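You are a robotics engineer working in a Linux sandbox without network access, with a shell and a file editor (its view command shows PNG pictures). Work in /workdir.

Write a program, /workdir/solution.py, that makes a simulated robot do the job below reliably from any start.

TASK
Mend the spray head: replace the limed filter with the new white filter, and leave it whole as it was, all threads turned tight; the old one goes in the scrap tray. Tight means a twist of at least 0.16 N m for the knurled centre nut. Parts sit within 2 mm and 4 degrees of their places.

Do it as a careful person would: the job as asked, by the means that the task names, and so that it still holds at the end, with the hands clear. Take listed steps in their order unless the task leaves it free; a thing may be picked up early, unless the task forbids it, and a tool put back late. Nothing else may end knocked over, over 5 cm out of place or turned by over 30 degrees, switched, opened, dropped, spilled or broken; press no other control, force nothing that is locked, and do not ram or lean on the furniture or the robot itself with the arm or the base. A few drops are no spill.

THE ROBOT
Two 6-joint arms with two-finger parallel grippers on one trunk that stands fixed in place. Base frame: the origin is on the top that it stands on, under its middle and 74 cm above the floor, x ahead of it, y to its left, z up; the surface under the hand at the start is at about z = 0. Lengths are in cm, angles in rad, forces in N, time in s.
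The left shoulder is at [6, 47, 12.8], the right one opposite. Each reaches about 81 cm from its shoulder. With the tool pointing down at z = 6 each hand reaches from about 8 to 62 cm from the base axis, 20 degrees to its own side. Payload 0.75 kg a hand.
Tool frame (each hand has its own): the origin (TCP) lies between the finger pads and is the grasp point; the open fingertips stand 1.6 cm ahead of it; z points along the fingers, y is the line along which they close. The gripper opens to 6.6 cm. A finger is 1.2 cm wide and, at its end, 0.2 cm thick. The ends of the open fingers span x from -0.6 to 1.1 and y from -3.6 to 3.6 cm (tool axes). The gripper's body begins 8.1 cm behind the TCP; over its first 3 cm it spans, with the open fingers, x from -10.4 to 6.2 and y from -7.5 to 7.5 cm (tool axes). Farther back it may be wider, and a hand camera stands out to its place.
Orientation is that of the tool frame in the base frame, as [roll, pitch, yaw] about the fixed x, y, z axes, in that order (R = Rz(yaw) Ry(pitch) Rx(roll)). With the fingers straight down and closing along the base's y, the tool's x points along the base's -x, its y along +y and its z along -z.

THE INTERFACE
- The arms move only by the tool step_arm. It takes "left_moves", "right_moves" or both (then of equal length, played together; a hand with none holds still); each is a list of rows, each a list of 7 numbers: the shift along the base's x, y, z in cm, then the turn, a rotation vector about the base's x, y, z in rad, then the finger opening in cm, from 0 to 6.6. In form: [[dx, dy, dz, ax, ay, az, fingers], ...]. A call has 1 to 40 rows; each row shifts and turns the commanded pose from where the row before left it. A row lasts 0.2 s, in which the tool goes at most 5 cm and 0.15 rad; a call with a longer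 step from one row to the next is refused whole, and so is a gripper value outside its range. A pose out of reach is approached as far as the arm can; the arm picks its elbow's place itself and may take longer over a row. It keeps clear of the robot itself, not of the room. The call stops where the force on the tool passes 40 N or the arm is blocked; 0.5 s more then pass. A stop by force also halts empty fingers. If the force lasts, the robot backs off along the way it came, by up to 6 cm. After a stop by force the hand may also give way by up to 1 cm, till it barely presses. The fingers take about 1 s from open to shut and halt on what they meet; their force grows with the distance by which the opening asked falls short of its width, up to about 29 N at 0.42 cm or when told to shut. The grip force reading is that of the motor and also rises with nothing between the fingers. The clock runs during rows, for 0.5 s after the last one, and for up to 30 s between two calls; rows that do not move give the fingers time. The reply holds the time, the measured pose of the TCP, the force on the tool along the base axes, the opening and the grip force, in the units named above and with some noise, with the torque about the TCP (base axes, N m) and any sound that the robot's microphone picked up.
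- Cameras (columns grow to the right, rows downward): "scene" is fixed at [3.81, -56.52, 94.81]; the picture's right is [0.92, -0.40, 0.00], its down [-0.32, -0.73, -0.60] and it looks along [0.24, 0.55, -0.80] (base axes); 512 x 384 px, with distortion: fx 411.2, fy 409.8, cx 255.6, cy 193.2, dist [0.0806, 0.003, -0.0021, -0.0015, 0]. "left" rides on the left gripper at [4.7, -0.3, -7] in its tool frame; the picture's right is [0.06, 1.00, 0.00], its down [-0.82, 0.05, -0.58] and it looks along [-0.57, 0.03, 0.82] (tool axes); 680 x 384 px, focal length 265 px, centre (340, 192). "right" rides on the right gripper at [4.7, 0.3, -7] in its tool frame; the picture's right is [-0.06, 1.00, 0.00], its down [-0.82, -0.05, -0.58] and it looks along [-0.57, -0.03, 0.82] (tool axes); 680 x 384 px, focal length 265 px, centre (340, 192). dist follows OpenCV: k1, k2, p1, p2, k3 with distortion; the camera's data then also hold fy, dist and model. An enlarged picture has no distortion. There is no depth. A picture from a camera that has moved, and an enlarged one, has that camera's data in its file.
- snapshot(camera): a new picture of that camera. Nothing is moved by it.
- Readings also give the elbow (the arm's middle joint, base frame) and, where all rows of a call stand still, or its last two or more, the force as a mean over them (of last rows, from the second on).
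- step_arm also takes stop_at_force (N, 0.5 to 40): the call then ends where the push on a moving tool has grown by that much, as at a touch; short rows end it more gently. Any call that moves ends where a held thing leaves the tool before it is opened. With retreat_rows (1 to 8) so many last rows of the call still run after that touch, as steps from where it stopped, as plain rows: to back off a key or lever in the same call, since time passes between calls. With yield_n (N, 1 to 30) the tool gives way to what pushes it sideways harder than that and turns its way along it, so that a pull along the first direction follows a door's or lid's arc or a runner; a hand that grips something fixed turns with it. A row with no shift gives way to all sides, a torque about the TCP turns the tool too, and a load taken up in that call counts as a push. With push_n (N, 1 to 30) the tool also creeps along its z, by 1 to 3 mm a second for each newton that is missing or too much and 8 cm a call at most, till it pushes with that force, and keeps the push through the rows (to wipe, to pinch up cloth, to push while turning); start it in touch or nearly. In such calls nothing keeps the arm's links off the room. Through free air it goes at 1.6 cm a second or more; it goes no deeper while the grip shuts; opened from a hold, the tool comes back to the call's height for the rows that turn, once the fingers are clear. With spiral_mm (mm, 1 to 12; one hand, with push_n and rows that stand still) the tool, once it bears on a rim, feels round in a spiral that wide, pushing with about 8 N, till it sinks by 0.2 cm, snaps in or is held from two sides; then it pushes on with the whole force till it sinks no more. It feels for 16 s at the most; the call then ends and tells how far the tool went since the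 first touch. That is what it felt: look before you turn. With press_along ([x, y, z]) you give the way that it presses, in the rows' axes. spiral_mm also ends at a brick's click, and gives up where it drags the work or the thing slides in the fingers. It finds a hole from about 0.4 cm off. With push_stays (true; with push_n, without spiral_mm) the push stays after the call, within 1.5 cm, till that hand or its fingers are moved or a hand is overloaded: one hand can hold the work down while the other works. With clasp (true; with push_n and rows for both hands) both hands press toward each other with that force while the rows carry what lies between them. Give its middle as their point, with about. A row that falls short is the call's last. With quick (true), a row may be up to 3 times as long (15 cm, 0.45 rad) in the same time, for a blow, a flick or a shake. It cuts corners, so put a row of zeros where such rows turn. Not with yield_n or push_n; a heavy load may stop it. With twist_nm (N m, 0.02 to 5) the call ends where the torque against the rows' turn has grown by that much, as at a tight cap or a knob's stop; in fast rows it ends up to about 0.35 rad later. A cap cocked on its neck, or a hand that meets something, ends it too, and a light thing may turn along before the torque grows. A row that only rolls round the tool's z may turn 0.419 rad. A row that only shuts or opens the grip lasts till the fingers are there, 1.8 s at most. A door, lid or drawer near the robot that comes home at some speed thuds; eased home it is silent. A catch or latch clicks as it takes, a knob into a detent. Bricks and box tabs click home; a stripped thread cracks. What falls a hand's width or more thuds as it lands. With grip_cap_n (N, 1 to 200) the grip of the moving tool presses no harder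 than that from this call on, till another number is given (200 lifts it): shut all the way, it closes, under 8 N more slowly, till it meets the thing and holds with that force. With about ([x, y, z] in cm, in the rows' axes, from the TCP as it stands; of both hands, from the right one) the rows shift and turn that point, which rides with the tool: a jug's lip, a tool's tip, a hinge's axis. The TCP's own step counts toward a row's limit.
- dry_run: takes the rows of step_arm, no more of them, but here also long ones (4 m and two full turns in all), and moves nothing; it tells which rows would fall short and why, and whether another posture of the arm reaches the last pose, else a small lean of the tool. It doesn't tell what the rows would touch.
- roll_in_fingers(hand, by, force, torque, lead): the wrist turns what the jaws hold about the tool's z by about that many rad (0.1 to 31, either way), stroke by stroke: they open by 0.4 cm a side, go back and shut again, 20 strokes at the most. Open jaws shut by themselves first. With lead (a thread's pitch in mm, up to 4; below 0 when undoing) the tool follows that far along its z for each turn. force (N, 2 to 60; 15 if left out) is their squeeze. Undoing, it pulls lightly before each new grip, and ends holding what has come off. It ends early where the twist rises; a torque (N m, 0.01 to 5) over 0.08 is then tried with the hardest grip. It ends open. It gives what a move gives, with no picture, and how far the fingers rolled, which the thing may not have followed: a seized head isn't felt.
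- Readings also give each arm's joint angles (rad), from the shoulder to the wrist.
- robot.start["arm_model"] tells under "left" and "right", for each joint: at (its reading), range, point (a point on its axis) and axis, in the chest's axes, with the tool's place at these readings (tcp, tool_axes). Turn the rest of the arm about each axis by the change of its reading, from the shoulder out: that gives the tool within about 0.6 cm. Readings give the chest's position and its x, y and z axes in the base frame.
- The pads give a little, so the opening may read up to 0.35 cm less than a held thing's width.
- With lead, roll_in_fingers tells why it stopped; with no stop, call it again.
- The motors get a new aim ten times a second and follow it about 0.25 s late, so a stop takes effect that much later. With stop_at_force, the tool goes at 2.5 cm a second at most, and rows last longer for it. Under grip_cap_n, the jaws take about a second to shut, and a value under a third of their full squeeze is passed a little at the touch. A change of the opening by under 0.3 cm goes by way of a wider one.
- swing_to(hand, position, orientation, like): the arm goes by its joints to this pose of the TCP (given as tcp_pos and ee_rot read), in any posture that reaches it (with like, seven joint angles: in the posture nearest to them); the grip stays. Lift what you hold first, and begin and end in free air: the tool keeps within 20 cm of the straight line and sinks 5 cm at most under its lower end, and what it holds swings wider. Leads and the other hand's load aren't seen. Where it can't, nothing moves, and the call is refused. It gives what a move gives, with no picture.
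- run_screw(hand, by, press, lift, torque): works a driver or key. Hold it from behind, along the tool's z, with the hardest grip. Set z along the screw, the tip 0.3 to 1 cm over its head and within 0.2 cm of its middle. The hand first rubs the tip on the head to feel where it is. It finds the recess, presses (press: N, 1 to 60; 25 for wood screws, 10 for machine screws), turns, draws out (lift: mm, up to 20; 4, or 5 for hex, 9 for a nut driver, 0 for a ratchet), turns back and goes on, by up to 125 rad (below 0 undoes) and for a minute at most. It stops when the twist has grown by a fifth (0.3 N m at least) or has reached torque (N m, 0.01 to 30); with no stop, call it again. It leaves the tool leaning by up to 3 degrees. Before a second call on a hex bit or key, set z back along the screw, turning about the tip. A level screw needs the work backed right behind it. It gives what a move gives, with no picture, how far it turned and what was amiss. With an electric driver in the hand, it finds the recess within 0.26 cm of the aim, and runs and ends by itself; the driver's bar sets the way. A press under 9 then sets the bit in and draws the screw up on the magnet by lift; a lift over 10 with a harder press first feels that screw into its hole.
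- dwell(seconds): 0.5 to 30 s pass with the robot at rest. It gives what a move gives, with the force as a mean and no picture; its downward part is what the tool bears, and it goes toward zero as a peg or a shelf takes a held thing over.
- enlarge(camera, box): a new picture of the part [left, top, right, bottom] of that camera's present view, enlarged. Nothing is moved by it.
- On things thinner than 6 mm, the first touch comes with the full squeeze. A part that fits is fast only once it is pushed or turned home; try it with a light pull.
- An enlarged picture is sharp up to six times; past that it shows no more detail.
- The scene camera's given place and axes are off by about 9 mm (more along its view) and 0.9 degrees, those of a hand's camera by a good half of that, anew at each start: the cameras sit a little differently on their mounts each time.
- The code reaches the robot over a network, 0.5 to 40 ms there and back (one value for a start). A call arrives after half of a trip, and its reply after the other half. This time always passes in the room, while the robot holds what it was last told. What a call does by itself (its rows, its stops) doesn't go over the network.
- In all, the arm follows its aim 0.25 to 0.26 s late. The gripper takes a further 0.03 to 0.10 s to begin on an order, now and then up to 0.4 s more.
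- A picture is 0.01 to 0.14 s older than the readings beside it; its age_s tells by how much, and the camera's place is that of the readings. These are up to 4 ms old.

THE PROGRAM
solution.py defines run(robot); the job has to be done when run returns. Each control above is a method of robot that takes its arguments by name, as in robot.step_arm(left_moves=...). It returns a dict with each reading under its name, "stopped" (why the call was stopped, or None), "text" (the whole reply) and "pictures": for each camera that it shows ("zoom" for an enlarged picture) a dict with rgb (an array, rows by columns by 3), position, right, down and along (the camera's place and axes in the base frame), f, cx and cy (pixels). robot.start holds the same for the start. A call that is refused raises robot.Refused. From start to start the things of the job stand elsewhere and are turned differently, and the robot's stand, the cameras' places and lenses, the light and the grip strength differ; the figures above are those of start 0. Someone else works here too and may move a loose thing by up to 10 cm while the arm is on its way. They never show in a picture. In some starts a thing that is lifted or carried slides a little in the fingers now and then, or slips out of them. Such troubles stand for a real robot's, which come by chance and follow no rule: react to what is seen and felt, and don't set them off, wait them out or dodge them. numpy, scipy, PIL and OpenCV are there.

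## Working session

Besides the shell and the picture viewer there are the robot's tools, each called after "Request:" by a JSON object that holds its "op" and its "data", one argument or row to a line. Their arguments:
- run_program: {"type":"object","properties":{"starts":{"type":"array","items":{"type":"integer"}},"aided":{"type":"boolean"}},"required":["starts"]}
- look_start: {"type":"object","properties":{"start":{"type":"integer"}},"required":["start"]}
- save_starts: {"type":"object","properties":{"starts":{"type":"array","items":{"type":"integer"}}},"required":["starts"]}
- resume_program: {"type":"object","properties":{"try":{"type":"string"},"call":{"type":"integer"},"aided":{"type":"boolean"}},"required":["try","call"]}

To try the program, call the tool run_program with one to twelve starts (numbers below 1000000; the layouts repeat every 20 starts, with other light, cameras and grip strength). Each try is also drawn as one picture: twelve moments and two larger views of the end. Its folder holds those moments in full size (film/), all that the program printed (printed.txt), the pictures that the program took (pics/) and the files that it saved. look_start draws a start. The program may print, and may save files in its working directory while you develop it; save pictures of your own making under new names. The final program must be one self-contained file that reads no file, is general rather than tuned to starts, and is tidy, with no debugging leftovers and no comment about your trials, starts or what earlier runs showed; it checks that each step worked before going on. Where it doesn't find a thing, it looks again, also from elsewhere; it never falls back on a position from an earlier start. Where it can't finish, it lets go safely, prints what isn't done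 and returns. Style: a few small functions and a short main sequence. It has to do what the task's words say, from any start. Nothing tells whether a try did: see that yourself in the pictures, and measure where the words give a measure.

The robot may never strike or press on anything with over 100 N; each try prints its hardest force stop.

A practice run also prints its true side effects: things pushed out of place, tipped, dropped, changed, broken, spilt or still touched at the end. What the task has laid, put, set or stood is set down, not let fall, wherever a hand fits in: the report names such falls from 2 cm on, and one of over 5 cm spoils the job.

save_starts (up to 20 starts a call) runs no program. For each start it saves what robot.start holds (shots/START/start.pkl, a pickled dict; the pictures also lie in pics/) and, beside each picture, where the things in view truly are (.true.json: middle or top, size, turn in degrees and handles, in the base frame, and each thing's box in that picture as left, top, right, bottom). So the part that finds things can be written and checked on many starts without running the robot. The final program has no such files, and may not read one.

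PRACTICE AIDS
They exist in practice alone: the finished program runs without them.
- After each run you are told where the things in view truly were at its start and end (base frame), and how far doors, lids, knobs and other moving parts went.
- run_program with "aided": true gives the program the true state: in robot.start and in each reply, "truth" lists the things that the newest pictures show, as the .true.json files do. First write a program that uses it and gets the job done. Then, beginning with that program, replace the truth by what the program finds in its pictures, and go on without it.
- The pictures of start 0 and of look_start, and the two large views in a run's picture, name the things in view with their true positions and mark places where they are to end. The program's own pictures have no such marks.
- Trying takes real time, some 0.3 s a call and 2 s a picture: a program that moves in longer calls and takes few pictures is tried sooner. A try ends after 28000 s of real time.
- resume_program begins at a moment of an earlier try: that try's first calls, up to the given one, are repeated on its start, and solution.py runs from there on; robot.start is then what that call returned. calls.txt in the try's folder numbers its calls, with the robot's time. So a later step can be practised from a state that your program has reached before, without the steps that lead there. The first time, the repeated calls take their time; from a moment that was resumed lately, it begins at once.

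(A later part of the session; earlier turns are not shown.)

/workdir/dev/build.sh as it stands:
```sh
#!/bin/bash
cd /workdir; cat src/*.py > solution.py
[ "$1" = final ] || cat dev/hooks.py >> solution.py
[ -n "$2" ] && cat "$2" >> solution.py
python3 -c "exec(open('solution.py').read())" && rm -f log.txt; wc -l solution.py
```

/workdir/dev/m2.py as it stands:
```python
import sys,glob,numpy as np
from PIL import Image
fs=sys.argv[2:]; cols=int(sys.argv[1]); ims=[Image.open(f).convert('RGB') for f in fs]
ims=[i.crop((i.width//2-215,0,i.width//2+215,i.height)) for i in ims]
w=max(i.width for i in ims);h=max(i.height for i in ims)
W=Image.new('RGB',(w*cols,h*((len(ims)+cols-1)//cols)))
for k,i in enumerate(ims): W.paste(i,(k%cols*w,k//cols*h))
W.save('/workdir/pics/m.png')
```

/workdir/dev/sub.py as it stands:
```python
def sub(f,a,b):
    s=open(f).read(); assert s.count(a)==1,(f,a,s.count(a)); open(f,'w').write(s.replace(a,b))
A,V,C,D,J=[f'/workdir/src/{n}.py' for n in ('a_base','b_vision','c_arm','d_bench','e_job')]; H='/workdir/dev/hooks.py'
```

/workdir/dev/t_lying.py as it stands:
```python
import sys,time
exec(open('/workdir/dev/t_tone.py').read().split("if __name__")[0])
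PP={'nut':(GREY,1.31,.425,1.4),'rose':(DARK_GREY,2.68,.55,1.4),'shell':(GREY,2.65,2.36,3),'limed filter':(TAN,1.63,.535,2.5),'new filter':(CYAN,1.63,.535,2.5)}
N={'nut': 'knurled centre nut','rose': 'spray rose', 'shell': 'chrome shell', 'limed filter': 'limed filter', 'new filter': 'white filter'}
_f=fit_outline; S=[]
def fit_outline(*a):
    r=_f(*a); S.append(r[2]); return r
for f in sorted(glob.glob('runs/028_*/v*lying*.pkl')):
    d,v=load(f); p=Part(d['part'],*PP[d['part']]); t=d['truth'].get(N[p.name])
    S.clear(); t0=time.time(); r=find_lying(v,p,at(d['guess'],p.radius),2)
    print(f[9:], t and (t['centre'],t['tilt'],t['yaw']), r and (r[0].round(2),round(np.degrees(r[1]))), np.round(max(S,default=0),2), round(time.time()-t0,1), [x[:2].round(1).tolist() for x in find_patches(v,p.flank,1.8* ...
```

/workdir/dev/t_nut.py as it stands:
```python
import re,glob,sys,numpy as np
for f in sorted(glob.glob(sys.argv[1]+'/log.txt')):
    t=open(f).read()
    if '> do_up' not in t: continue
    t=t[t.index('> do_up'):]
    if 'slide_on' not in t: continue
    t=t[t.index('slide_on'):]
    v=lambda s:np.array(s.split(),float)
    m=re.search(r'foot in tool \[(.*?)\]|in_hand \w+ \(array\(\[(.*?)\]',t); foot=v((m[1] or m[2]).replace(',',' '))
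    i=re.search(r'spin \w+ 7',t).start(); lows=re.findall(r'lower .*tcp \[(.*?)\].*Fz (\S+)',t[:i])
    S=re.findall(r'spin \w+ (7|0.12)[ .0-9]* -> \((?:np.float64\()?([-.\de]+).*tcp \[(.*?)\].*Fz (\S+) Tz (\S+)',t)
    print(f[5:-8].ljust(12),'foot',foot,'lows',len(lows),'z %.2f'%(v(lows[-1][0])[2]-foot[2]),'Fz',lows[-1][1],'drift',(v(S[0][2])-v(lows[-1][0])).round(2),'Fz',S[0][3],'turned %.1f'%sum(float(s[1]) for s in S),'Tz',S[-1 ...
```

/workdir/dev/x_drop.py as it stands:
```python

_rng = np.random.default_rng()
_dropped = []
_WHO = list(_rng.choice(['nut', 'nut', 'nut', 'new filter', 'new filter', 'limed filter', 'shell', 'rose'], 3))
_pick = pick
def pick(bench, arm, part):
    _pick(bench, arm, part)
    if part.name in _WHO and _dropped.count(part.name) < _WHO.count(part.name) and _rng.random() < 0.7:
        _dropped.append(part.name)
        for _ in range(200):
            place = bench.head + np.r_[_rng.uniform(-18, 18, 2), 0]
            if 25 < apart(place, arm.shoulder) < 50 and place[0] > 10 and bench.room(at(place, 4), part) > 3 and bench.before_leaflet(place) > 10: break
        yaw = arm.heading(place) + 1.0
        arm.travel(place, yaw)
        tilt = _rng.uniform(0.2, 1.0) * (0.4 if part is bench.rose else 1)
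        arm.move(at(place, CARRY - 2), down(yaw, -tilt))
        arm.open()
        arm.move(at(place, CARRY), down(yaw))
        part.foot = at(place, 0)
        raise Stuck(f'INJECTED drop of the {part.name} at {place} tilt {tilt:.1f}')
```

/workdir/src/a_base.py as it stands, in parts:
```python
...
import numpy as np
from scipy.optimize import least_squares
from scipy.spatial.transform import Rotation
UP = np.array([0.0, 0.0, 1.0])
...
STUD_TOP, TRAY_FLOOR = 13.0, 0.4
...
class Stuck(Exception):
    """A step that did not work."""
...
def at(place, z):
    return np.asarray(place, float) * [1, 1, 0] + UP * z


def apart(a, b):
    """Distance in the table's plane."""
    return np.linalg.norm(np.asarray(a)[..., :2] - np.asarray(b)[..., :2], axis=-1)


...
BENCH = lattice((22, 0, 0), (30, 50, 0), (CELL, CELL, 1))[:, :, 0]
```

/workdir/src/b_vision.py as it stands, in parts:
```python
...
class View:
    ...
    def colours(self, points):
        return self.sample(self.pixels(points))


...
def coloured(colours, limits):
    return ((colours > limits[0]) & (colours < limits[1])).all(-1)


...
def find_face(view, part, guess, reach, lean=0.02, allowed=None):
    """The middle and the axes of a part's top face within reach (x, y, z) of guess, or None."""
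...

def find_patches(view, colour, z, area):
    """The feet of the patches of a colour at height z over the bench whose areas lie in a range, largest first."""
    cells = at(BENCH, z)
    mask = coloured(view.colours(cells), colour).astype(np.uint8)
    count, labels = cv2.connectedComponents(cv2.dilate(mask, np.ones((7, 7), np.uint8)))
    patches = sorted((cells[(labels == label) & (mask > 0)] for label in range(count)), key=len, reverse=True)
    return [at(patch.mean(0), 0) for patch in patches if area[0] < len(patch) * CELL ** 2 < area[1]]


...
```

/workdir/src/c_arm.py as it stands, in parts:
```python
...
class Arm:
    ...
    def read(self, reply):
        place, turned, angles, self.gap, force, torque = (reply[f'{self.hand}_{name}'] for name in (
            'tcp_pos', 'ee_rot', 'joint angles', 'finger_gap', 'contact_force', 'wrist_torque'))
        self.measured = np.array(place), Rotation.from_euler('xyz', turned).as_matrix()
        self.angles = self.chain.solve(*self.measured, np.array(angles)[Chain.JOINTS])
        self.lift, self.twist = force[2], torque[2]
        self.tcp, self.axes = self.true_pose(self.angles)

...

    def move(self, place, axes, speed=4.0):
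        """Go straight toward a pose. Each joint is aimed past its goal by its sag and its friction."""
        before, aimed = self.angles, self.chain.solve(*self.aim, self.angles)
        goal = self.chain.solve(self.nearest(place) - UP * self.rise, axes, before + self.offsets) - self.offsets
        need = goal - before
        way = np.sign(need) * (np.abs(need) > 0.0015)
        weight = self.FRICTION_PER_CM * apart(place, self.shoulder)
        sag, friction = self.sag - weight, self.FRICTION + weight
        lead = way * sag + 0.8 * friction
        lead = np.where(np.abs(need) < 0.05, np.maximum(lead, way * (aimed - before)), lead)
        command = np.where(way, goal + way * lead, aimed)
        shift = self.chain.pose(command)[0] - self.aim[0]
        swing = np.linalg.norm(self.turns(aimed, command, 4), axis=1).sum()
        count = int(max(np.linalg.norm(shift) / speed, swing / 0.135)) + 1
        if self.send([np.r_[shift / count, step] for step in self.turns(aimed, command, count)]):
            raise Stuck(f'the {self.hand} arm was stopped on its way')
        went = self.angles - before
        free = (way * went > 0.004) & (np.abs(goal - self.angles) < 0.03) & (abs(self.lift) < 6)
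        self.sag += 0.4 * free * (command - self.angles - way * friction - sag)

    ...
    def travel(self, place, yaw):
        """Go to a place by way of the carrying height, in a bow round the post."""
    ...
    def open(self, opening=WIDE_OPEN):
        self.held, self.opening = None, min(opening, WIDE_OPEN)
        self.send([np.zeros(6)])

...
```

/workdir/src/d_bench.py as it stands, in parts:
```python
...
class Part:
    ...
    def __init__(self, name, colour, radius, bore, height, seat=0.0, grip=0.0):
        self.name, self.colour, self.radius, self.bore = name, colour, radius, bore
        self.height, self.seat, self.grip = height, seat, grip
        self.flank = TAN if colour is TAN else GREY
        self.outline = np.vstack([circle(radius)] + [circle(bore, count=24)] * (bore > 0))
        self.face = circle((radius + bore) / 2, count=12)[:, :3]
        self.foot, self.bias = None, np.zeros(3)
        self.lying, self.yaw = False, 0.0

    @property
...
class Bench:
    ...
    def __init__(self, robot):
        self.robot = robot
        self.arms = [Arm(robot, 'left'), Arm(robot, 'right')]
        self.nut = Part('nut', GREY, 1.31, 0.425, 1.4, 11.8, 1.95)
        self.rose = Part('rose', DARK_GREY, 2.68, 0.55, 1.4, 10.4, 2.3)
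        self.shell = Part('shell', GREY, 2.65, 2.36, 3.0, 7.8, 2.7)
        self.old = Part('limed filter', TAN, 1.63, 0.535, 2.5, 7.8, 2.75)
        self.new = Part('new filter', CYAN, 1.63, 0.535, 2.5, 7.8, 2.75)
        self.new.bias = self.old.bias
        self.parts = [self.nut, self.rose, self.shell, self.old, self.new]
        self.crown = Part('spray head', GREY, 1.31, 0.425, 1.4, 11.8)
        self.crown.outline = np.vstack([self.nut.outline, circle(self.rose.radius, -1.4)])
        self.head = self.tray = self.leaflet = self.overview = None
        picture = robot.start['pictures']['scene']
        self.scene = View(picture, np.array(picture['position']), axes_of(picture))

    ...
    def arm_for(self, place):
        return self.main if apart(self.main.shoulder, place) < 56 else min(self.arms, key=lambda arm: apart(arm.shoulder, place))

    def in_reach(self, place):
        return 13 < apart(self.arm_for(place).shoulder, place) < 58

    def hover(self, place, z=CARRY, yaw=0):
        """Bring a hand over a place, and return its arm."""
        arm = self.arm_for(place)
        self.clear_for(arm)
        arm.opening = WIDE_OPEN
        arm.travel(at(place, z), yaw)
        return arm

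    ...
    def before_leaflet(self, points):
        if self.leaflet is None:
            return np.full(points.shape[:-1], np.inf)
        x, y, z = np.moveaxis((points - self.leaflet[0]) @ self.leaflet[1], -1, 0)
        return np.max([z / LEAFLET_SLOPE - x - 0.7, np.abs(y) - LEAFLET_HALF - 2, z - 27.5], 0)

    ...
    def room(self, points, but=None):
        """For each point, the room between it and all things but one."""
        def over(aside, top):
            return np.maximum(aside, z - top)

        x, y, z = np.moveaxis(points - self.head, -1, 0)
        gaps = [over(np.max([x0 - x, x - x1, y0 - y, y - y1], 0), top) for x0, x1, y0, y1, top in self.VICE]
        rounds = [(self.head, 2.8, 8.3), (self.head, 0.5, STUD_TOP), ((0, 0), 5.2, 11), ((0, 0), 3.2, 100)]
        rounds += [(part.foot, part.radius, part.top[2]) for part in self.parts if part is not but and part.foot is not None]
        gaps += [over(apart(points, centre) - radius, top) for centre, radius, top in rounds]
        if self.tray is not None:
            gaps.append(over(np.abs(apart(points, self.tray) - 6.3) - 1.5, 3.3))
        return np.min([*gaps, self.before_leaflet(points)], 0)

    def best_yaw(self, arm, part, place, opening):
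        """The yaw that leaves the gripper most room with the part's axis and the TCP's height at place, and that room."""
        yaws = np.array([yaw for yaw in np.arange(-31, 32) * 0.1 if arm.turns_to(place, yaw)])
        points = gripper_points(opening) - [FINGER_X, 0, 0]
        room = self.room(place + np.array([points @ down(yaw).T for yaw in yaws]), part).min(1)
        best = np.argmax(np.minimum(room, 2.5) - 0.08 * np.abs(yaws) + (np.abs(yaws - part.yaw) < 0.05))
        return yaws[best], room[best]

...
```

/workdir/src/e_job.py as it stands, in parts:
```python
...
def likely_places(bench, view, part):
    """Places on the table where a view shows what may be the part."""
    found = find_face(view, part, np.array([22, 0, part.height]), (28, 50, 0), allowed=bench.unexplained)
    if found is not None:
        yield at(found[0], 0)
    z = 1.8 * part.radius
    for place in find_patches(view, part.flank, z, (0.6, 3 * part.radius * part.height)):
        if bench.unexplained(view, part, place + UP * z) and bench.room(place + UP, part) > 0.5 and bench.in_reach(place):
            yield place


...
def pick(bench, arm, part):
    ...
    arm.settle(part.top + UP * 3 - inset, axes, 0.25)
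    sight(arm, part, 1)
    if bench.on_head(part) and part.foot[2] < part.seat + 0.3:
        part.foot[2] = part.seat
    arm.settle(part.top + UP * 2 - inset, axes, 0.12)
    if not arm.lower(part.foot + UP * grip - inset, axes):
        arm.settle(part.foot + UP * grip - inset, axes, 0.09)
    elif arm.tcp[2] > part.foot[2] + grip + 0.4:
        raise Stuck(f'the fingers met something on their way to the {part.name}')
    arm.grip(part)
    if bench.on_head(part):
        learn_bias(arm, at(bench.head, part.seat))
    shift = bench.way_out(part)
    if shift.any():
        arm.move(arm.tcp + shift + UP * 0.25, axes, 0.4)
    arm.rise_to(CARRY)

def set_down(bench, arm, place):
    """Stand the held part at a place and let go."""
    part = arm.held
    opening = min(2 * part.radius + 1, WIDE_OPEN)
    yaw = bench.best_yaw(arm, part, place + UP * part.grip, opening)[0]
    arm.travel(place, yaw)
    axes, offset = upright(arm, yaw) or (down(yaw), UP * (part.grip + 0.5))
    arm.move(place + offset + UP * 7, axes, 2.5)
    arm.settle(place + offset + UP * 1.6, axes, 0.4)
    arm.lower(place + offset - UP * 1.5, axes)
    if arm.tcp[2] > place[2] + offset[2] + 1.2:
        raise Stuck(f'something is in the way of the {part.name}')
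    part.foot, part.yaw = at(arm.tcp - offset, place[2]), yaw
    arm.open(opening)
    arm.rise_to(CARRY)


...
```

```bash
cd /workdir; for s in 100 101 104 107 109 111; do echo == $s; grep "PRINT\|tilt 180\|tilt 17[0-9]\|tilt 90 yaw" runs/030_start$s/log.txt | grep -v "face\|lying" | sed 's/  */ /g' | cut -c1-150; done; python3 dev/t_nut.py 'runs/030_*' | cut -c1-200
```

```text
== 100
 231.5 #170 PRINT Trouble: the limed filter is not where it was.
 354.2 #277 PRINT Trouble: INJECTED drop of the new filter at [19.86 4.73 0. ] tilt 0.5.
 607.5 #490 PRINT The spray head is mended.
== 101
 177.1 #125 PRINT Trouble: INJECTED drop of the shell at [11.89 5.79 0. ] tilt 0.9.
 215.2 #160 PRINT Trouble: INJECTED drop of the limed filter at [16.22 17.05 0. ] tilt 0.3.
 219.2 #166 TRUTH limed filter [20.8, -1.0, 9.1] -> [17.4, 15.7, 1.7] tilt 90 yaw -118.0
 310.6 #217 TRUTH limed filter [17.4, 15.7, 1.7] -> [18.5, 22.3, 1.3] tilt 180 yaw 124.0
 337.6 #240 TRUTH limed filter [18.5, 22.3, 1.3] -> [13.5, -5.4, 17.0] tilt 179 yaw 123.0
 360.7 #253 TRUTH limed filter [13.5, -5.4, 17.0] -> [13.5, -5.1, 1.3] tilt 180 yaw 124.0
 389.0 #278 TRUTH limed filter [13.5, -5.1, 1.3] -> [17.7, -26.8, 17.1] tilt 179 yaw -87.0
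 395.4 #280 TRUTH limed filter [17.7, -26.8, 17.1] -> [17.2, -26.7, 17.2] tilt 179 yaw 124.0
 414.2 #291 TRUTH limed filter [17.2, -26.7, 17.2] -> [17.1, -26.6, 1.7] tilt 180 yaw 123.0
 465.9 #337 PRINT Trouble: the shell is not where it was.
 721.8 #531 PRINT The spray head is mended.
== 104
 226.1 #179 PRINT Trouble: INJECTED drop of the new filter at [21.33 19.56 0. ] tilt 0.3.
 237.1 #194 PRINT Trouble: the new filter is not where it was.
 273.4 #227 PRINT Trouble: INJECTED drop of the new filter at [17.39 21.13 0. ] tilt 0.6.
 277.6 #233 TRUTH white filter [18.5, 22.9, 1.3] -> [27.9, 21.1, 1.3] tilt 180 yaw 172.0
 306.8 #256 PRINT Trouble: INJECTED drop of the new filter at [14.07 23.13 0. ] tilt 0.8.
 310.7 #262 TRUTH white filter [27.9, 21.1, 1.3] -> [21.7, 22.0, 1.3] tilt 180 yaw 57.0
 332.0 #282 TRUTH white filter [21.7, 22.0, 1.3] -> [30.5, 13.9, 17.2] tilt 179 yaw 6.0
 345.4 #297 TRUTH white filter [30.5, 13.9, 17.2] -> [30.8, 14.0, 9.1] tilt 180 yaw 6.0
 534.9 #453 PRINT The spray head is mended.
== 107
 292.8 #224 PRINT Trouble: INJECTED drop of the new filter at [12.47 27.98 0. ] tilt 0.9.
 302.9 #232 TRUTH white filter [3.3, -12.5, 1.3] -> [16.7, 3.9, 1.3] tilt 180 yaw 27.0
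 323.6 #250 TRUTH white filter [16.7, 3.9, 1.3] -> [15.6, 13.7, 17.5] tilt 180 yaw 84.0
 337.2 #265 TRUTH white filter [15.6, 13.7, 17.5] -> [15.8, 14.0, 9.1] tilt 180 yaw 84.0
 434.7 #358 PRINT Trouble: INJECTED drop of the nut at [10.13 0.18 0. ] tilt 0.9.
 440.8 #366 TRUTH knurled centre nut [20.4, 27.2, 0.7] -> [14.8, -1.4, 1.4] tilt 90 yaw -118.0
 615.6 #482 PRINT The spray head is mended.
== 109
 283.4 #208 PRINT Trouble: INJECTED drop of the new filter at [10.14 1.5 0. ] tilt 0.2.
 418.2 #342 PRINT Trouble: INJECTED drop of the nut at [12.27 17.24 0. ] tilt 0.2.
 446.1 #368 PRINT Trouble: INJECTED drop of the nut at [15.46 23.1 0. ] tilt 0.9.
 450.1 #374 TRUTH knurled centre nut [12.9, 16.7, 0.7] -> [25.2, 18.6, 0.7] tilt 180 yaw -116.0
 476.7 #395 TRUTH knurled centre nut [25.2, 18.6, 0.7] -> [20.9, 9.0, 17.3] tilt 179 yaw -63.0
 483.1 #403 TRUTH knurled centre nut [20.9, 9.0, 17.3] -> [20.8, 9.1, 12.7] tilt 180 yaw -63.0
 501.5 #407 TRUTH knurled centre nut [20.8, 9.1, 12.7] -> [14.5, 23.6, 17.4] tilt 179 yaw -156.0
 561.1 #443 PRINT Trouble: the nut slid past the start of the thread, so it is being turned over.
 569.1 #449 TRUTH knurled centre nut [14.5, 23.6, 17.4] -> [14.0, 23.7, 1.4] tilt 90 yaw 114.0
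 747.8 #556 PRINT The spray head is mended.
== 111
 140.5 #99 PRINT Trouble: INJECTED drop of the rose at [11.71 10.46 0. ] tilt 0.1.
 168.3 #127 PRINT Trouble: INJECTED drop of the shell at [10.58 3.19 0. ] tilt 0.4.
 174.6 #135 TRUTH chrome shell [20.8, 9.1, 9.3] -> [23.0, -4.0, 1.5] tilt 180 yaw -123.0
 314.8 #264 TRUTH chrome shell [23.0, -4.0, 1.5] -> [20.8, 9.1, 17.4] tilt 180 yaw -123.0
 333.8 #284 TRUTH chrome shell [20.8, 9.1, 17.4] -> [20.8, 9.1, 9.3] tilt 180 yaw -123.0
 392.7 #341 PRINT Trouble: INJECTED drop of the nut at [11.1 3. 0. ] tilt 0.9.
 399.0 #349 TRUTH knurled centre nut [23.1, 22.3, 0.7] -> [18.0, -1.5, 0.7] tilt 180 yaw -153.0
 436.3 #375 TRUTH knurled centre nut [18.0, -1.5, 0.7] -> [21.1, 8.9, 17.4] tilt 180 yaw 71.0
 442.2 #382 TRUTH knurled centre nut [21.1, 8.9, 17.4] -> [21.0, 8.9, 13.7] tilt 177 yaw 73.0
 447.9 #384 TRUTH knurled centre nut [21.0, 8.9, 13.7] -> [20.8, 8.9, 12.5] tilt 180 yaw 75.0
 466.2 #388 TRUTH knurled centre nut [20.8, 8.9, 12.5] -> [9.7, 22.1, 18.2] tilt 179 yaw -18.0
 486.9 #403 TRUTH knurled centre nut [9.7, 22.1, 18.2] -> [9.6, 22.4, 0.7] tilt 180 yaw -16.0
 530.9 #432 PRINT Trouble: the nut slid past the start of the thread, so it is being turned over.
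 539.2 #439 TRUTH knurled centre nut [9.6, 22.4, 0.7] -> [9.3, 22.4, 1.3] tilt 90 yaw -36.0
 730.3 #563 PRINT The spray head is mended.
030_start100 foot [0.17 0.   1.46] lows 1 z 12.87 Fz 14.9 drift [-0.29  0.04 -0.59] Fz 6.0 turned 38.3 Tz 0.34
030_start101 foot [ 0.02 -0.02  1.66] lows 1 z 12.63 Fz 11.9 drift [ 0.01 -0.1  -0.22] Fz 10.5 turned 37.9 Tz 0.38
030_start104 foot [-0.02 -0.02  2.05] lows 1 z 12.45 Fz 14.2 drift [-0.01  0.   -0.11] Fz 6.3 turned 38.5 Tz 0.39
030_start107 foot [ 0.14 -0.12  1.84] lows 1 z 12.56 Fz 10.3 drift [-0.07 -0.03 -0.14] Fz 5.7 turned 38.4 Tz 0.34
030_start109 foot [ 0.04 -0.04  1.87] lows 8 z 12.16 Fz 13.0 drift [-0.1  -0.07 -0.15] Fz 8.9 turned 38.5 Tz 0.34
030_start111 foot [ 0.13 -0.03  1.58] lows 8 z 12.87 Fz 14.4 drift [-0.2   0.04 -0.54] Fz 2.9 turned 37.9 Tz 0.33
```

```bash
cd /workdir; sed -i "s/    if d\['part'\] not in PP or np.size.*/    if d['part'] not in PP or (d['reach'][0]<20 if np.size(d.get('reach',0))>1 else v.f>300): continue/" dev/t_patch.py; python3 dev/t_patch.py
```

```text
('028_start60', 'nut') 1 [0. 1. 1. 1.] [0. 8. 6. 4.]
('028_start60', 'shell') 1 [1. 1. 1. 1.] [ 1. 12.  9.  6.]
('028_start74', 'nut') 1 [1. 1. 1. 1.] [1. 3. 1. 1.]
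('028_start74', 'new filter') 1 [1. 1. 1. 1.] [3. 3. 2. 2.]
('030_start101', 'limed filter') 3 [0. 1. 2. 2.] [ 6.3 19.   4.7  2.3]
('030_start103', 'new filter') 117 [ 0. 44. 50. 47.] [0.6 4.5 3.5 2.2]
('030_start107', 'nut') 1 [1. 1. 1. 1.] [1. 7. 3. 3.]
('030_start109', 'nut') 1 [1. 1. 1. 1.] [1. 5. 5. 3.]
('030_start111', 'nut') 1 [1. 1. 1. 1.] [2. 5. 1. 1.]
```

```bash
cd /workdir; cp -r src src_bak_030; python3 - <<'E'
exec(open('dev/sub.py').read())
sub(V,'''def find_patches(view, colour, z, area):
    """The feet of the patches of a colour at height z over the bench whose areas lie in a range, largest first."""
    cells = at(BENCH, z)
    mask = coloured(view.colours(cells), colour).astype(np.uint8)
    count, labels = cv2.connectedComponents(cv2.dilate(mask, np.ones((7, 7), np.uint8)))
''','''def find_patches(view, colour, z, area):
    """The feet of the patches of a colour at height z over the bench whose areas lie in a range, largest first."""
    cells = at(BENCH, z)
    mask = binary_opening(coloured(view.colours(cells), colour), np.ones((2, 2))).astype(np.uint8)
    bridge = 7 if area[0] > 10 else 3
    count, labels = cv2.connectedComponents(cv2.dilate(mask, np.ones((bridge, bridge), np.uint8)))
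''')
sub(A,'from scipy.optimize','from scipy.ndimage import binary_opening\nfrom scipy.optimize')
sub(C,'def move(self, place, axes, speed=4.0)','def move(self, place, axes, speed=3.0)')
sub(D,"        self.lying, self.yaw = False, 0.0\n","        self.lying, self.yaw, self.blocked_yaws = False, 0.0, []\n")
sub(D,"        self.head = self.tray = self.leaflet = self.overview = None\n","        self.head = self.tray = self.leaflet = self.overview = None\n        self.blocked_spots = []\n")
sub(D,'''        return 13 < apart(self.arm_for(place).shoulder, place) < 58
''','''        """Whether a hand gets to a place without coming near the wall behind the work or crossing the leaflet."""
        way = np.linspace(self.head, place, 12) + UP * 14
        return (13 < apart(self.arm_for(place).shoulder, place) < 58 and place[0] < self.head[0] + 22
                and self.before_leaflet(way).min() > 0)
''')
sub(D,'''        """Bring a hand over a place, and return its arm."""
''','''        """Bring a hand over a place, or as near as the post allows, and return its arm."""
''')
sub(D,"arm.travel(at(place, z), yaw)","arm.travel(at(place * max(1, 11 / np.hypot(*place[:2])), z), yaw)")
sub(D,"(self.head, 0.5, STUD_TOP)","(self.head, 1.3, STUD_TOP)")
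sub(D,"        gaps += [over(apart(points, centre)","        rounds += [(spot, 3, 3) for spot in self.blocked_spots]\n        gaps += [over(apart(points, centre)")
sub(D,'''        best = np.argmax(np.minimum(room, 2.5) - 0.08 * np.abs(yaws) + (np.abs(yaws - part.yaw) < 0.05))
''','''        for yaw in part.blocked_yaws:
            room -= 2 * (np.abs(yaws - yaw) < 0.45)
        as_set_down = (np.abs(yaws - part.yaw) < 0.05) & (room > 0.8)
        best = np.argmax(np.minimum(room, 2.5) - 0.08 * np.abs(yaws) + as_set_down)
''')
sub(J,'''    found = find_face(view, part, np.array([22, 0, part.height]), (28, 50, 0), allowed=bench.unexplained)
    if found is not None:
        yield at(found[0], 0)
''','''    found = find_face(view, part, np.array([22, 0, part.height]), (28, 50, 0), allowed=bench.unexplained)
    if found is not None and bench.in_reach(found[0]):
        yield at(found[0], 0)
''')
sub(J,'''        raise Stuck(f'the fingers met something''','''        part.blocked_yaws.append(yaw)
        raise Stuck(f'the fingers met something''')
sub(J,'''        raise Stuck(f'something is in the way''','''        bench.blocked_spots.append(place)
        raise Stuck(f'something is in the way''')
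E
grep -n "in_reach" src/*.py
```

```text
src/d_bench.py:75:    def in_reach(self, place):
src/e_job.py:83:    if found is not None and bench.in_reach(found[0]):
src/e_job.py:87:        if bench.unexplained(view, part, place + UP * z) and bench.room(place + UP, part) > 0.5 and bench.in_reach(place):
```

```bash
cd /workdir; dev/build.sh dev dev/x_drop.py
```

```text
1316 solution.py
```

Request:
{"op": "run_program", "data": {
  "starts": [123,135,143,127,124,137,139,131],
  "aided": true
}}

```text
start 123: the program ran to its end; ended at 483 s after 387 calls; force stops 7, the hardest at 54 N; side effects: none; picture: runs/031_start123/film.png
truly, at the start (base frame, cm): white filter middle [11.1, 3.9, 1.3], turned -155.0 degrees; chrome shell middle [20.8, 4.0, 9.3], turned -90.0 degrees; spray rose middle [20.8, 4.0, 11.1], turned -90.0 degrees; knurled centre nut middle [20.8, 4.0, 12.5], turned -90.0 degrees; scrap tray top [21.1, -19.4, 0.4], turned 19.0 degrees; leaflet middle [41.6, 3.9, 13.3], turned -90.0 degrees; scrap tray middle [21.1, -19.4, 1.5], turned 19.0 degrees
truly, at the end (base frame, cm): white filter middle [15.0, 6.4, 1.7], turned 123.0 degrees; chrome shell middle [24.8, 25.0, 1.5], turned -90.0 degrees; spray rose middle [8.3, 12.9, 0.7], turned -90.0 degrees; knurled centre nut middle [20.2, 17.6, 0.7], turned -73.0 degrees; limed filter middle [20.8, -19.4, 1.7], turned -90.0 degrees; scrap tray top [21.1, -19.3, 0.4], turned 19.0 degrees; descaler carton middle [51.8, 61.0, 3.0], turned -85.0 degrees; scrap tray middle [21.1, -19.3, 1.5], turned 19.0 degrees
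 280.3 #209     SOUND heard: thud
 281.4 #210 PRINT Trouble: INJECTED drop of the new filter at [12.38  6.98  0.  ] tilt 0.3.
 306.2 #235       STOPPED stopped in row 1 (left hand): the force on the tool passed its limit at 48 N (the readings are from after the stop); the commanded pose is now the measured one
 306.2 #235 PRINT Trouble: the fingers did not close on the new filter.
 334.2 #259       STOPPED stopped in row 1 (left hand): the force on the tool passed its limit at 48 N (the readings are from after the stop); the commanded pose is now the measured one
 334.2 #259 PRINT Trouble: the fingers did not close on the new filter.
 361.6 #283       STOPPED stopped in row 1 (left hand): the force on the tool passed its limit at 49 N (the readings are from after the stop); the commanded pose is now the measured one
 361.6 #283 PRINT Trouble: the fingers did not close on the new filter.
 389.4 #307       STOPPED stopped in row 1 (left hand): the force on the tool passed its limit at 53 N (the readings are from after the stop); the commanded pose is now the measured one
 389.4 #307 PRINT Trouble: the fingers did not close on the new filter.
 416.8 #331       STOPPED stopped in row 1 (left hand): the force on the tool passed its limit at 50 N (the readings are from after the stop); the commanded pose is now the measured one
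 416.8 #331 PRINT Trouble: the fingers did not close on the new filter.
 445.0 #355       STOPPED stopped in row 1 (left hand): the force on the tool passed its limit at 52 N (the readings are from after the stop); the commanded pose is now the measured one
 445.0 #355 PRINT Trouble: the fingers did not close on the new filter.
 472.4 #379       STOPPED stopped in row 1 (left hand): the force on the tool passed its limit at 54 N (the readings are from after the stop); the commanded pose is now the measured one
 472.4 #379 PRINT Trouble: the fingers did not close on the new filter.
 482.8 #387 PRINT Not done: fit the new filter; fit the shell; fit the rose; do the nut up tight; see that the limed filter is still in the tray.
 482.8 #387 END cpu 72

start 135: the program ran to its end; ended at 845 s after 617 calls; force stops 0; side effects: none; picture: runs/031_start135/film.png
truly, at the start (base frame, cm): white filter middle [17.5, 0.0, 1.3], turned 115.0 degrees; chrome shell middle [15.8, 14.0, 9.3], turned -90.0 degrees; spray rose middle [15.8, 14.0, 11.1], turned -90.0 degrees; knurled centre nut middle [15.8, 14.0, 12.5], turned -90.0 degrees; scrap tray top [15.3, -11.5, 0.4], turned -85.0 degrees; leaflet middle [41.1, 23.6, 13.3], turned -94.0 degrees
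truly, at the end (base frame, cm): chrome shell middle [15.7, 14.0, 9.3], turned -45.0 degrees; spray rose middle [15.8, 13.9, 11.1], turned -62.0 degrees; knurled centre nut middle [15.8, 14.0, 12.5], turned -177.0 degrees; limed filter middle [14.7, -11.5, 1.7], turned 115.0 degrees; scrap tray top [15.3, -11.5, 0.4], turned -85.0 degrees; leaflet middle [41.1, 23.6, 13.3], turned -94.0 degrees; descaler carton middle [46.8, 71.0, 3.0], turned -85.0 degrees
 136.7 #97      SOUND heard: thud
 137.6 #98  PRINT Trouble: INJECTED drop of the rose at [12.94 22.69  0.  ] tilt 0.2.
 285.3 #215 PRINT Trouble: the fingers did not close on the new filter.
 326.2 #247     SOUND heard: thud
 327.7 #248 PRINT Trouble: INJECTED drop of the new filter at [10.13 -1.02  0.  ] tilt 0.6.
 493.9 #402     SOUND heard: thud
 495.9 #403 PRINT Trouble: INJECTED drop of the nut at [15.1   1.59  0.  ] tilt 0.8.
 630.8 #483 PRINT Trouble: the nut slid past the start of the thread, so it is being turned over.
 651.4 #496 PRINT Trouble: the nut is not where it was.
 845.4 #617 PRINT The spray head is mended.
 845.4 #617 END cpu 111

start 143: the program ran to its end; ended at 522 s after 397 calls; force stops 0; side effects: none; picture: runs/031_start143/film.png
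truly, at the start (base frame, cm): white filter middle [11.1, 3.9, 1.3], turned -155.0 degrees; chrome shell middle [20.8, 4.0, 9.3], turned -90.0 degrees; spray rose middle [20.8, 4.0, 11.1], turned -90.0 degrees; knurled centre nut middle [20.8, 4.0, 12.5], turned -90.0 degrees; scrap tray top [21.1, -19.4, 0.4], turned 19.0 degrees; leaflet middle [41.6, 3.9, 13.3], turned -90.0 degrees; scrap tray middle [21.1, -19.4, 1.5], turned 19.0 degrees
truly, at the end (base frame, cm): chrome shell middle [20.8, 3.9, 9.3], turned -91.0 degrees; spray rose middle [20.8, 4.0, 11.1], turned -91.0 degrees; knurled centre nut middle [20.8, 4.0, 12.5], turned -18.0 degrees; limed filter middle [20.6, -19.6, 1.7], turned -89.0 degrees; scrap tray top [21.1, -19.4, 0.4], turned 19.0 degrees; descaler carton middle [51.8, 61.0, 3.0], turned -85.0 degrees; scrap tray middle [21.1, -19.4, 1.5], turned 19.0 degrees
 286.1 #206     SOUND heard: thud
 287.5 #207 PRINT Trouble: INJECTED drop of the new filter at [13.45  9.14  0.  ] tilt 0.5.
 522.3 #397 PRINT The spray head is mended.
 522.3 #397 END cpu 47

start 127: the program ran to its end; ended at 622 s after 490 calls; force stops 0; side effects: none; picture: runs/031_start127/film.png
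truly, at the start (base frame, cm): chrome shell middle [15.8, 14.0, 9.3], turned -90.0 degrees; spray rose middle [15.8, 14.0, 11.1], turned -90.0 degrees; knurled centre nut middle [15.8, 14.0, 12.5], turned -90.0 degrees; scrap tray top [19.4, -17.0, 0.4], turned -86.0 degrees; leaflet middle [38.7, 15.3, 13.3], turned -107.0 degrees; scrap tray middle [19.4, -17.0, 1.5], turned -86.0 degrees
truly, at the end (base frame, cm): chrome shell middle [15.8, 14.0, 9.3], turned 107.0 degrees; spray rose middle [15.9, 14.0, 11.1], turned -91.0 degrees; knurled centre nut middle [15.8, 14.0, 12.5], turned -22.0 degrees; limed filter middle [18.8, -16.6, 1.7], turned -34.0 degrees; scrap tray top [19.4, -17.0, 0.4], turned -86.0 degrees; leaflet middle [38.7, 15.3, 13.3], turned -107.0 degrees; descaler carton middle [46.8, 71.0, 3.0], turned -85.0 degrees; scrap tray middle [19.4, -17.0, 1.5], turned -86.0 degrees
 237.2 #167     SOUND heard: thud
 238.8 #168 PRINT Trouble: INJECTED drop of the limed filter at [19.76 24.18  0.  ] tilt 0.6.
 425.8 #337     SOUND heard: thud
 427.4 #338 PRINT Trouble: INJECTED drop of the shell at [20.37 23.02  0.  ] tilt 0.5.
 621.5 #490 PRINT The spray head is mended.
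 621.5 #490 END cpu 54

start 124: the program ran to its end; ended at 3376 s after 1952 calls; force stops 0; side effects: spray filter old was dropped, not set down; picture: runs/031_start124/film.png
truly, at the start (base frame, cm): white filter middle [9.2, 7.6, 1.3], turned 3.0 degrees; chrome shell middle [30.8, 14.0, 9.3], turned -90.0 degrees; spray rose middle [30.8, 14.0, 11.1], turned -90.0 degrees; knurled centre nut middle [30.8, 14.0, 12.5], turned -90.0 degrees; scrap tray top [31.4, 0.7, 0.4], turned -78.0 degrees; leaflet middle [55.1, 17.3, 13.3], turned -87.0 degrees; scrap tray middle [31.4, 0.7, 1.5], turned -78.0 degrees
truly, at the end (base frame, cm): white filter middle [9.2, 7.6, 1.3], turned 3.0 degrees; chrome shell middle [31.4, 29.7, 1.5], turned -90.0 degrees; spray rose middle [19.5, 25.5, 0.7], turned -90.0 degrees; knurled centre nut middle [17.9, 14.8, 0.7], turned -42.0 degrees; limed filter middle [23.6, 24.8, 1.9], turned -50.0 degrees; scrap tray top [31.4, 0.7, 0.4], turned -78.0 degrees; descaler carton middle [61.8, 71.0, 3.0], turned -85.0 degrees; leaflet middle [55.1, 17.3, 13.3], turned -87.0 degrees
 131.7 #91      SOUND heard: thud
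 132.9 #92  PRINT Trouble: INJECTED drop of the rose at [20.6  25.45  0.  ] tilt 0.3.
 182.1 #138     SOUND heard: thud
 184.3 #139 PRINT Trouble: INJECTED drop of the limed filter at [24.82 26.68  0.  ] tilt 0.9.
1073.0 #642 PRINT Trouble: the limed filter is nowhere to be seen.
1096.5 #658 PRINT Trouble: the limed filter is not where it was.
2109.0 #1215PRINT Trouble: the limed filter is nowhere to be seen.
2925.6 #1699PRINT Trouble: the limed filter is nowhere to be seen.
3368.3 #1942PRINT Trouble: a place is out of reach.
3369.1 #1943PRINT Trouble: a place is out of reach.
3369.9 #1944PRINT Trouble: a place is out of reach.
3370.7 #1945PRINT Trouble: a place is out of reach.
3371.4 #1946PRINT Trouble: a place is out of reach.
3372.2 #1947PRINT Trouble: a place is out of reach.
3373.0 #1948PRINT Trouble: a place is out of reach.
3373.7 #1949PRINT Trouble: a place is out of reach.
3374.5 #1950PRINT Trouble: a place is out of reach.
3375.3 #1951PRINT Trouble: a place is out of reach.
3376.0 #1952PRINT Trouble: a place is out of reach.
3376.0 #1952PRINT Not done: put the limed filter in the scrap tray; fit the new filter; fit the shell; fit the rose; do the nut up tight; see that the limed filter is still in the tray; take the hands away.
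3376.0 #1952END cpu 641

start 137: the program ran to its end; ended at 817 s after 575 calls; force stops 0; side effects: none; picture: runs/031_start137/film.png
truly, at the start (base frame, cm): white filter middle [38.2, -6.7, 1.3], turned -173.0 degrees; chrome shell middle [30.8, 14.0, 9.3], turned -90.0 degrees; spray rose middle [30.8, 14.0, 11.1], turned -90.0 degrees; knurled centre nut middle [30.8, 14.0, 12.5], turned -90.0 degrees; scrap tray top [21.3, 3.0, 0.4], turned 105.0 degrees; scrap tray middle [21.3, 3.0, 1.5], turned 105.0 degrees; leaflet middle [52.1, 17.6, 13.3], turned -92.0 degrees
truly, at the end (base frame, cm): white filter middle [30.8, 14.0, 9.1], turned -38.0 degrees; chrome shell middle [30.8, 14.0, 9.3], turned -91.0 degrees; spray rose middle [30.8, 13.9, 11.1], turned -92.0 degrees; knurled centre nut middle [30.8, 14.0, 12.5], turned 30.0 degrees; limed filter middle [21.2, 2.7, 1.7], turned -90.0 degrees; scrap tray top [21.3, 3.0, 0.4], turned 105.0 degrees; leaflet middle [52.1, 17.6, 13.3], turned -92.0 degrees
 242.0 #171     SOUND heard: thud
 243.7 #172 PRINT Trouble: INJECTED drop of the new filter at [42.48 -3.78  0.  ] tilt 0.5.
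 279.1 #201     SOUND heard: thud
 281.0 #202 PRINT Trouble: INJECTED drop of the new filter at [22.85 15.06  0.  ] tilt 0.8.
 417.1 #333     SOUND heard: thud
 418.6 #334 PRINT Trouble: INJECTED drop of the nut at [20.29 15.19  0.  ] tilt 0.6.
 491.8 #383 PRINT Trouble: the nut is not where it was.
 616.9 #456 PRINT Trouble: the nut slid past the start of the thread, so it is being turned over.
 816.7 #575 PRINT The spray head is mended.
 816.7 #575 END cpu 118

start 139: the program ran to its end; ended at 526 s after 430 calls; force stops 0; side effects: none; picture: runs/031_start139/film.png
truly, at the start (base frame, cm): white filter middle [12.4, 5.7, 1.3], turned 18.0 degrees; chrome shell middle [30.8, 19.0, 9.3], turned -90.0 degrees; spray rose middle [30.8, 19.0, 11.1], turned -90.0 degrees; knurled centre nut middle [30.8, 19.0, 12.5], turned -90.0 degrees; scrap tray top [25.5, -1.4, 0.4], turned -124.0 degrees; leaflet middle [52.9, 14.3, 13.3], turned -86.0 degrees
truly, at the end (base frame, cm): chrome shell middle [30.8, 19.0, 9.3], turned -97.0 degrees; spray rose middle [30.8, 18.9, 11.1], turned 84.0 degrees; knurled centre nut middle [30.8, 19.0, 12.5], turned -116.0 degrees; limed filter middle [25.8, -1.6, 1.7], turned -91.0 degrees; scrap tray top [25.7, -1.6, 0.4], turned -125.0 degrees; leaflet middle [52.9, 14.3, 13.3], turned -86.0 degrees
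 135.4 #92      SOUND heard: thud
 136.6 #93  PRINT Trouble: INJECTED drop of the rose at [23.82 24.52  0.  ] tilt 0.3.
 223.9 #175     SOUND heard: thud
 225.0 #176 PRINT Trouble: INJECTED drop of the new filter at [14.79 12.46  0.  ] tilt 0.3.
 371.5 #319     SOUND heard: thud
 373.1 #320 PRINT Trouble: INJECTED drop of the nut at [13.31  8.15  0.  ] tilt 0.5.
 525.9 #430 PRINT The spray head is mended.
 525.9 #430 END cpu 51

start 131: the program ran to its end; ended at 505 s after 388 calls; force stops 0; side effects: none; picture: runs/031_start131/film.png
truly, at the start (base frame, cm): white filter middle [13.2, 17.2, 1.3], turned 15.0 degrees; chrome shell middle [20.8, 9.0, 9.3], turned -90.0 degrees; spray rose middle [20.8, 9.0, 11.1], turned -90.0 degrees; knurled centre nut middle [20.8, 9.0, 12.5], turned -90.0 degrees; scrap tray top [23.4, -20.5, 0.4], turned -51.0 degrees; leaflet middle [40.9, 20.9, 13.3], turned -86.0 degrees; scrap tray middle [23.4, -20.5, 1.5], turned -51.0 degrees
truly, at the end (base frame, cm): 
 130.1 #88  PRINT Trouble: INJECTED drop of the rose at [21.14  0.13  0.  ] tilt 0.1.
 262.7 #203     SOUND heard: thud
 265.2 #204 PRINT Trouble: INJECTED drop of the new filter at [13.36  6.78  0.  ] tilt 1.0.
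 330.1 #271     SOUND heard: thud
 331.9 #272 PRINT Trouble: INJECTED drop of the shell at [12.76  6.7   0.  ] tilt 0.7.
 358.0 #290 PRINT Trouble: the shell is not where it was.
 380.2 #305 PRINT Trouble: the shell is not where it was.
 402.7 #320 PRINT Trouble: the shell is not where it was.
 425.5 #335 PRINT Trouble: the shell is not where it was.
 447.4 #350 PRINT Trouble: the shell is not where it was.
 468.4 #365 PRINT Trouble: the shell is not where it was.
 490.5 #380 PRINT Trouble: the shell is not where it was.
 504.9 #388 PRINT Not done: fit the shell; fit the rose; do the nut up tight; see that the limed filter is still in the tray.
 504.9 #388 END cpu 90
```

```bash
cd /workdir; f(){ awk -v a=$2 -v b=$3 '$1>a && $1<b' runs/031_start$1/log.txt | sed 's/array//g; s/  */ /g' | cut -c1-${4:-200}; }; echo 123; f 123 284 307 | tail -28; echo 131; f 131 335 359 | grep -v move | tail -16; echo 124; f 124 3360 3370 | tail -12; f 124 184 200 | grep -v move | head -12
```

```text
123
 287.3 #218 TRUTH white filter [11.1, 3.9, 1.3] -> [15.0, 6.4, 1.7] tilt 90 yaw 123.0
 287.3 #218 face v039_new_filter None share None lean None off guess None err None tilt 90 cpu 0.6
 287.3 #218 patch v040_patch [([15.46, 6.48, 0. ]), ([19.75, 9.75, 0. ])] False
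 288.8 #219 move left [14.72 8.51 18.5 ] err [-0.02 0.04 -0.14] rot [ 0.2 0.2 -0.1] Fz 1.4 gap 6.55
 289.6 #220 move left [15.46 6.48 18.5 ] err [0.01 0.27 0.19] rot [-0.5 -0.1 -0. ] Fz -3.5 gap 6.55
 289.6 #221 face v041_new_filter None share None lean None off guess None err None tilt 90 cpu 0.1
 289.6 #221 lying v042_lying (([15.4 , 6.41, 1.38]), 0.5731130789363179) share 0.9782608695652174 ([15.0, 6.4, 1.7], 90, 123.0)
 289.6 #221 > quarter_turn new filter
 292.0 #222 move left [15.4 6.41 18.5 ] err [ 0.12 -0.14 -0.08] rot [0.3 0. 0. ] Fz -3.5 gap 6.55
 293.5 #223 move left [15.4 6.41 18.5 ] err [-0.02 -0.16 -0.23] rot [ 0.4 0.1 -0. ] Fz 1.0 gap 6.55
 294.6 #224 move left [15.63 6.56 12.73] err [-0.01 -0.16 0.21] rot [ 0.1 -0.1 0.3] Fz 2.0 gap 4.67
 295.8 #225 move left [15.63 6.56 7.1 ] 2.5 err [ 0.01 -0.13 0.27] rot [-0.3 -0.2 -0.2] Fz 10.4 gap 4.62
 295.8 #226 face v043_new_filter None share None lean None off guess None err None tilt 90 cpu 0.1
 295.8 #226 lying v044_lying (([15.28, 6.49, 1.44]), 0.569025142679458) share 0.9782608695652174 ([15.0, 6.4, 1.7], 90, 123.0)
 298.8 #227 move left [15.51 6.63 6.6 ] 2.5 err [-0.12 -0.21 0.34] rot [-0.9 -0. -0. ] Fz 11.0 gap 4.66
 299.5 #228 move left [15.51 6.63 6.6 ] 2.5 err [-0.23 -0.19 0.11] rot [-0.7 0.2 -0.2] Fz 11.6 gap 4.62
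 300.2 #229 move left [15.51 6.63 6.6 ] 2.5 err [-0.26 -0.16 0.08] rot [-0.2 0.3 -0.3] Fz 9.8 gap 4.62
 301.0 #230 move left [15.51 6.63 6.6 ] 2.5 err [-0.27 -0.12 0.03] rot [-0.2 0.2 -0.4] Fz 16.5 gap 4.61
 301.7 #231 move left [15.51 6.63 6.6 ] 2.5 err [-0.28 -0.11 0.02] rot [-0.2 0.2 -0.6] Fz 11.3 gap 4.64
 302.4 #232 move left [15.51 6.63 6.6 ] 2.5 err [-0.29 -0.09 0.02] rot [-0.1 0.1 -0.6] Fz 10.0 gap 4.66
 303.3 #233 move left [15.51 6.63 6.07] 0.4 err [-0.25 -0.23 0.52] rot [-0.5 0. -0.3] Fz 24.6 gap 4.41
 303.3 #233 lower left [15.51 6.63 2.73] -> True tcp [15.26 6.4 6.59] tilt [-0. -0.5] Fz 24.6 Tz -0.29 gap 4.41 q6 1.91
 306.2 #235 STOPPED stopped in row 1 (left hand): the force on the tool passed its limit at 48 N (the readings are from after the stop); the commanded pose is now the measured one
 306.2 #235 open left 4.26 -> None tcp [15.98 7.92 5.78] tilt [-0. 2.6] Fz 0.0 Tz 0.03 gap 2.81 q6 1.99
 306.2 #235 ! grip the fingers did not close on the new filter
 306.2 #235 ! quarter_turn the fingers did not close on the new filter
 306.2 #235 PRINT Trouble: the fingers did not close on the new filter.
 306.2 #235 > let_go
131
 337.8 #280 face v051_shell None share 0.41 lean None off guess None err None tilt 0 cpu 1.7
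 337.8 #280 patch v052_patch [([18.75, 13.75, 0. ])] False
 344.0 #283 face v053_shell None share 0.54 lean None off guess None err None tilt 0 cpu 1.3
 344.0 #283 patch v054_patch [([16.66, -5.2 , 0. ]), ([20.97, 22.62, 0. ])] False
 349.7 #285 face v055_shell None share None lean None off guess None err None tilt 0 cpu 0.1
 349.7 #285 lying v056_lying (([17.24, -5.61, 1.92]), 1.084029281292685) share 0.8309930643250306 ([15.8, 23.8, 1.5], 0, -61.0)
 349.7 #285 > quarter_turn shell
 358.0 #290 face v057_shell None share 0.35 lean None off guess None err None tilt 0 cpu 0.7
 358.0 #290 lying v058_lying None share 0.5627520477309499 ([15.8, 23.8, 1.5], 0, -61.0)
 358.0 #290 ! quarter_turn the shell is not where it was
 358.0 #290 PRINT Trouble: the shell is not where it was.
 358.0 #290 > let_go
124
3368.3 #1942 ! move a place is out of reach
3368.3 #1942 ! locate a place is out of reach
3368.3 #1942PRINT Trouble: a place is out of reach.
3368.3 #1942> let_go
3369.1 #1943 ! open a place is out of reach
3369.1 #1943 ! let_go a place is out of reach
3369.1 #1943PRINT Trouble: a place is out of reach.
3369.1 #1943> let_go
3369.9 #1944 ! open a place is out of reach
3369.9 #1944 ! let_go a place is out of reach
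3369.9 #1944PRINT Trouble: a place is out of reach.
3369.9 #1944> let_go
 184.3 #139 ! scrap INJECTED drop of the limed filter at [24.82 26.68 0. ] tilt 0.9
 184.3 #139 PRINT Trouble: INJECTED drop of the limed filter at [24.82 26.68 0. ] tilt 0.9.
 184.3 #139 > let_go
 185.0 #140 open left 7.1 -> None tcp [24.84 26.79 17.98] tilt [-0.7 1.4] Fz -2.1 Tz 0.03 gap 6.58 q6 1.05
 186.4 #142 open right 7.1 -> None tcp [ 27.74 -47.06 26.89] tilt [ 0.1 -0.1] Fz -0.6 Tz 0.0 gap 6.59 q6 -0.01
 187.2 #143 > locate limed filter
 188.1 #145 TRUTH limed filter [30.8, 14.0, 9.1] -> [23.6, 24.8, 1.9] tilt 147 yaw -50.0
 188.1 #145 face v025_limed_filter [23.75 24.56 2.5 ] share 0.58 lean [ 0.2 -0.2] off guess [ 1.75 24.56 -0. ] err [ 0.15 -0.24 -0.65] tilt 147 cpu 1.0
 189.8 #147 face v026_limed_filter None share 0.48 lean None off guess None err None tilt 147 cpu 0.6
 189.8 #147 lying v027_lying None share 0.46773446189073903 ([23.6, 24.8, 1.9], 147, -50.0)
 189.8 #147 patch v028_patch [([23.65, 24.8 , 0. ])] False
 192.8 #149 face v029_limed_filter None share 0.48 lean None off guess None err None tilt 147 cpu 0.5
```

```bash
cd /workdir; python3 dev/m2.py 3 runs/031_start123/v042*.jpg runs/031_start123/v044*.jpg runs/031_start131/v05[136]*.jpg runs/031_start124/v026*.jpg;  awk '$1>3340 && $1<3369' runs/031_start124/log.txt | grep move | sed 's/  */ /g' | cut -c1-150 | tail -8
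```

```text
3342.0 #1932 move left [-16.21 5.13 18.5 ] err [ 2.79 7.94 21.16] rot [-35.1 26.1 -7.4] Fz -3.1 gap 6.58
3343.9 #1933 move left [-10.49 3.32 18.5 ] err [3.83 8.33 4.6 ] rot [-13.8 9.9 -6.5] Fz 2.1 gap 6.58
3347.8 #1935 move left [-8.43 14.76 23.1 ] err [5.25 8.07 3.47] rot [-11.8 10.4 -6.3] Fz 2.9 gap 6.58
3352.4 #1936 move left [28. 47.01 27. ] err [ 19.86 1.41 -10. ] rot [-5.9 16. -5.6] Fz -2.4 gap 6.58
3355.5 #1937 move right [ 50.59 -20.09 18.5 ] err [-0.37 -0.07 -0.22] rot [ 0.2 0.2 -0. ] Fz -4.0 gap 6.59
3358.2 #1939 move right [ 22. -22. 25.] err [ 0.08 0.26 -0.11] rot [-0.3 0.3 -0.1] Fz 2.1 gap 6.59
3361.6 #1941 move right [ 28. -46.99 27. ] err [-0.37 -0.12 -0.01] rot [ 0. -0.3 0.1] Fz -4.6 gap 6.59
3368.3 #1942 ! move a place is out of reach
```

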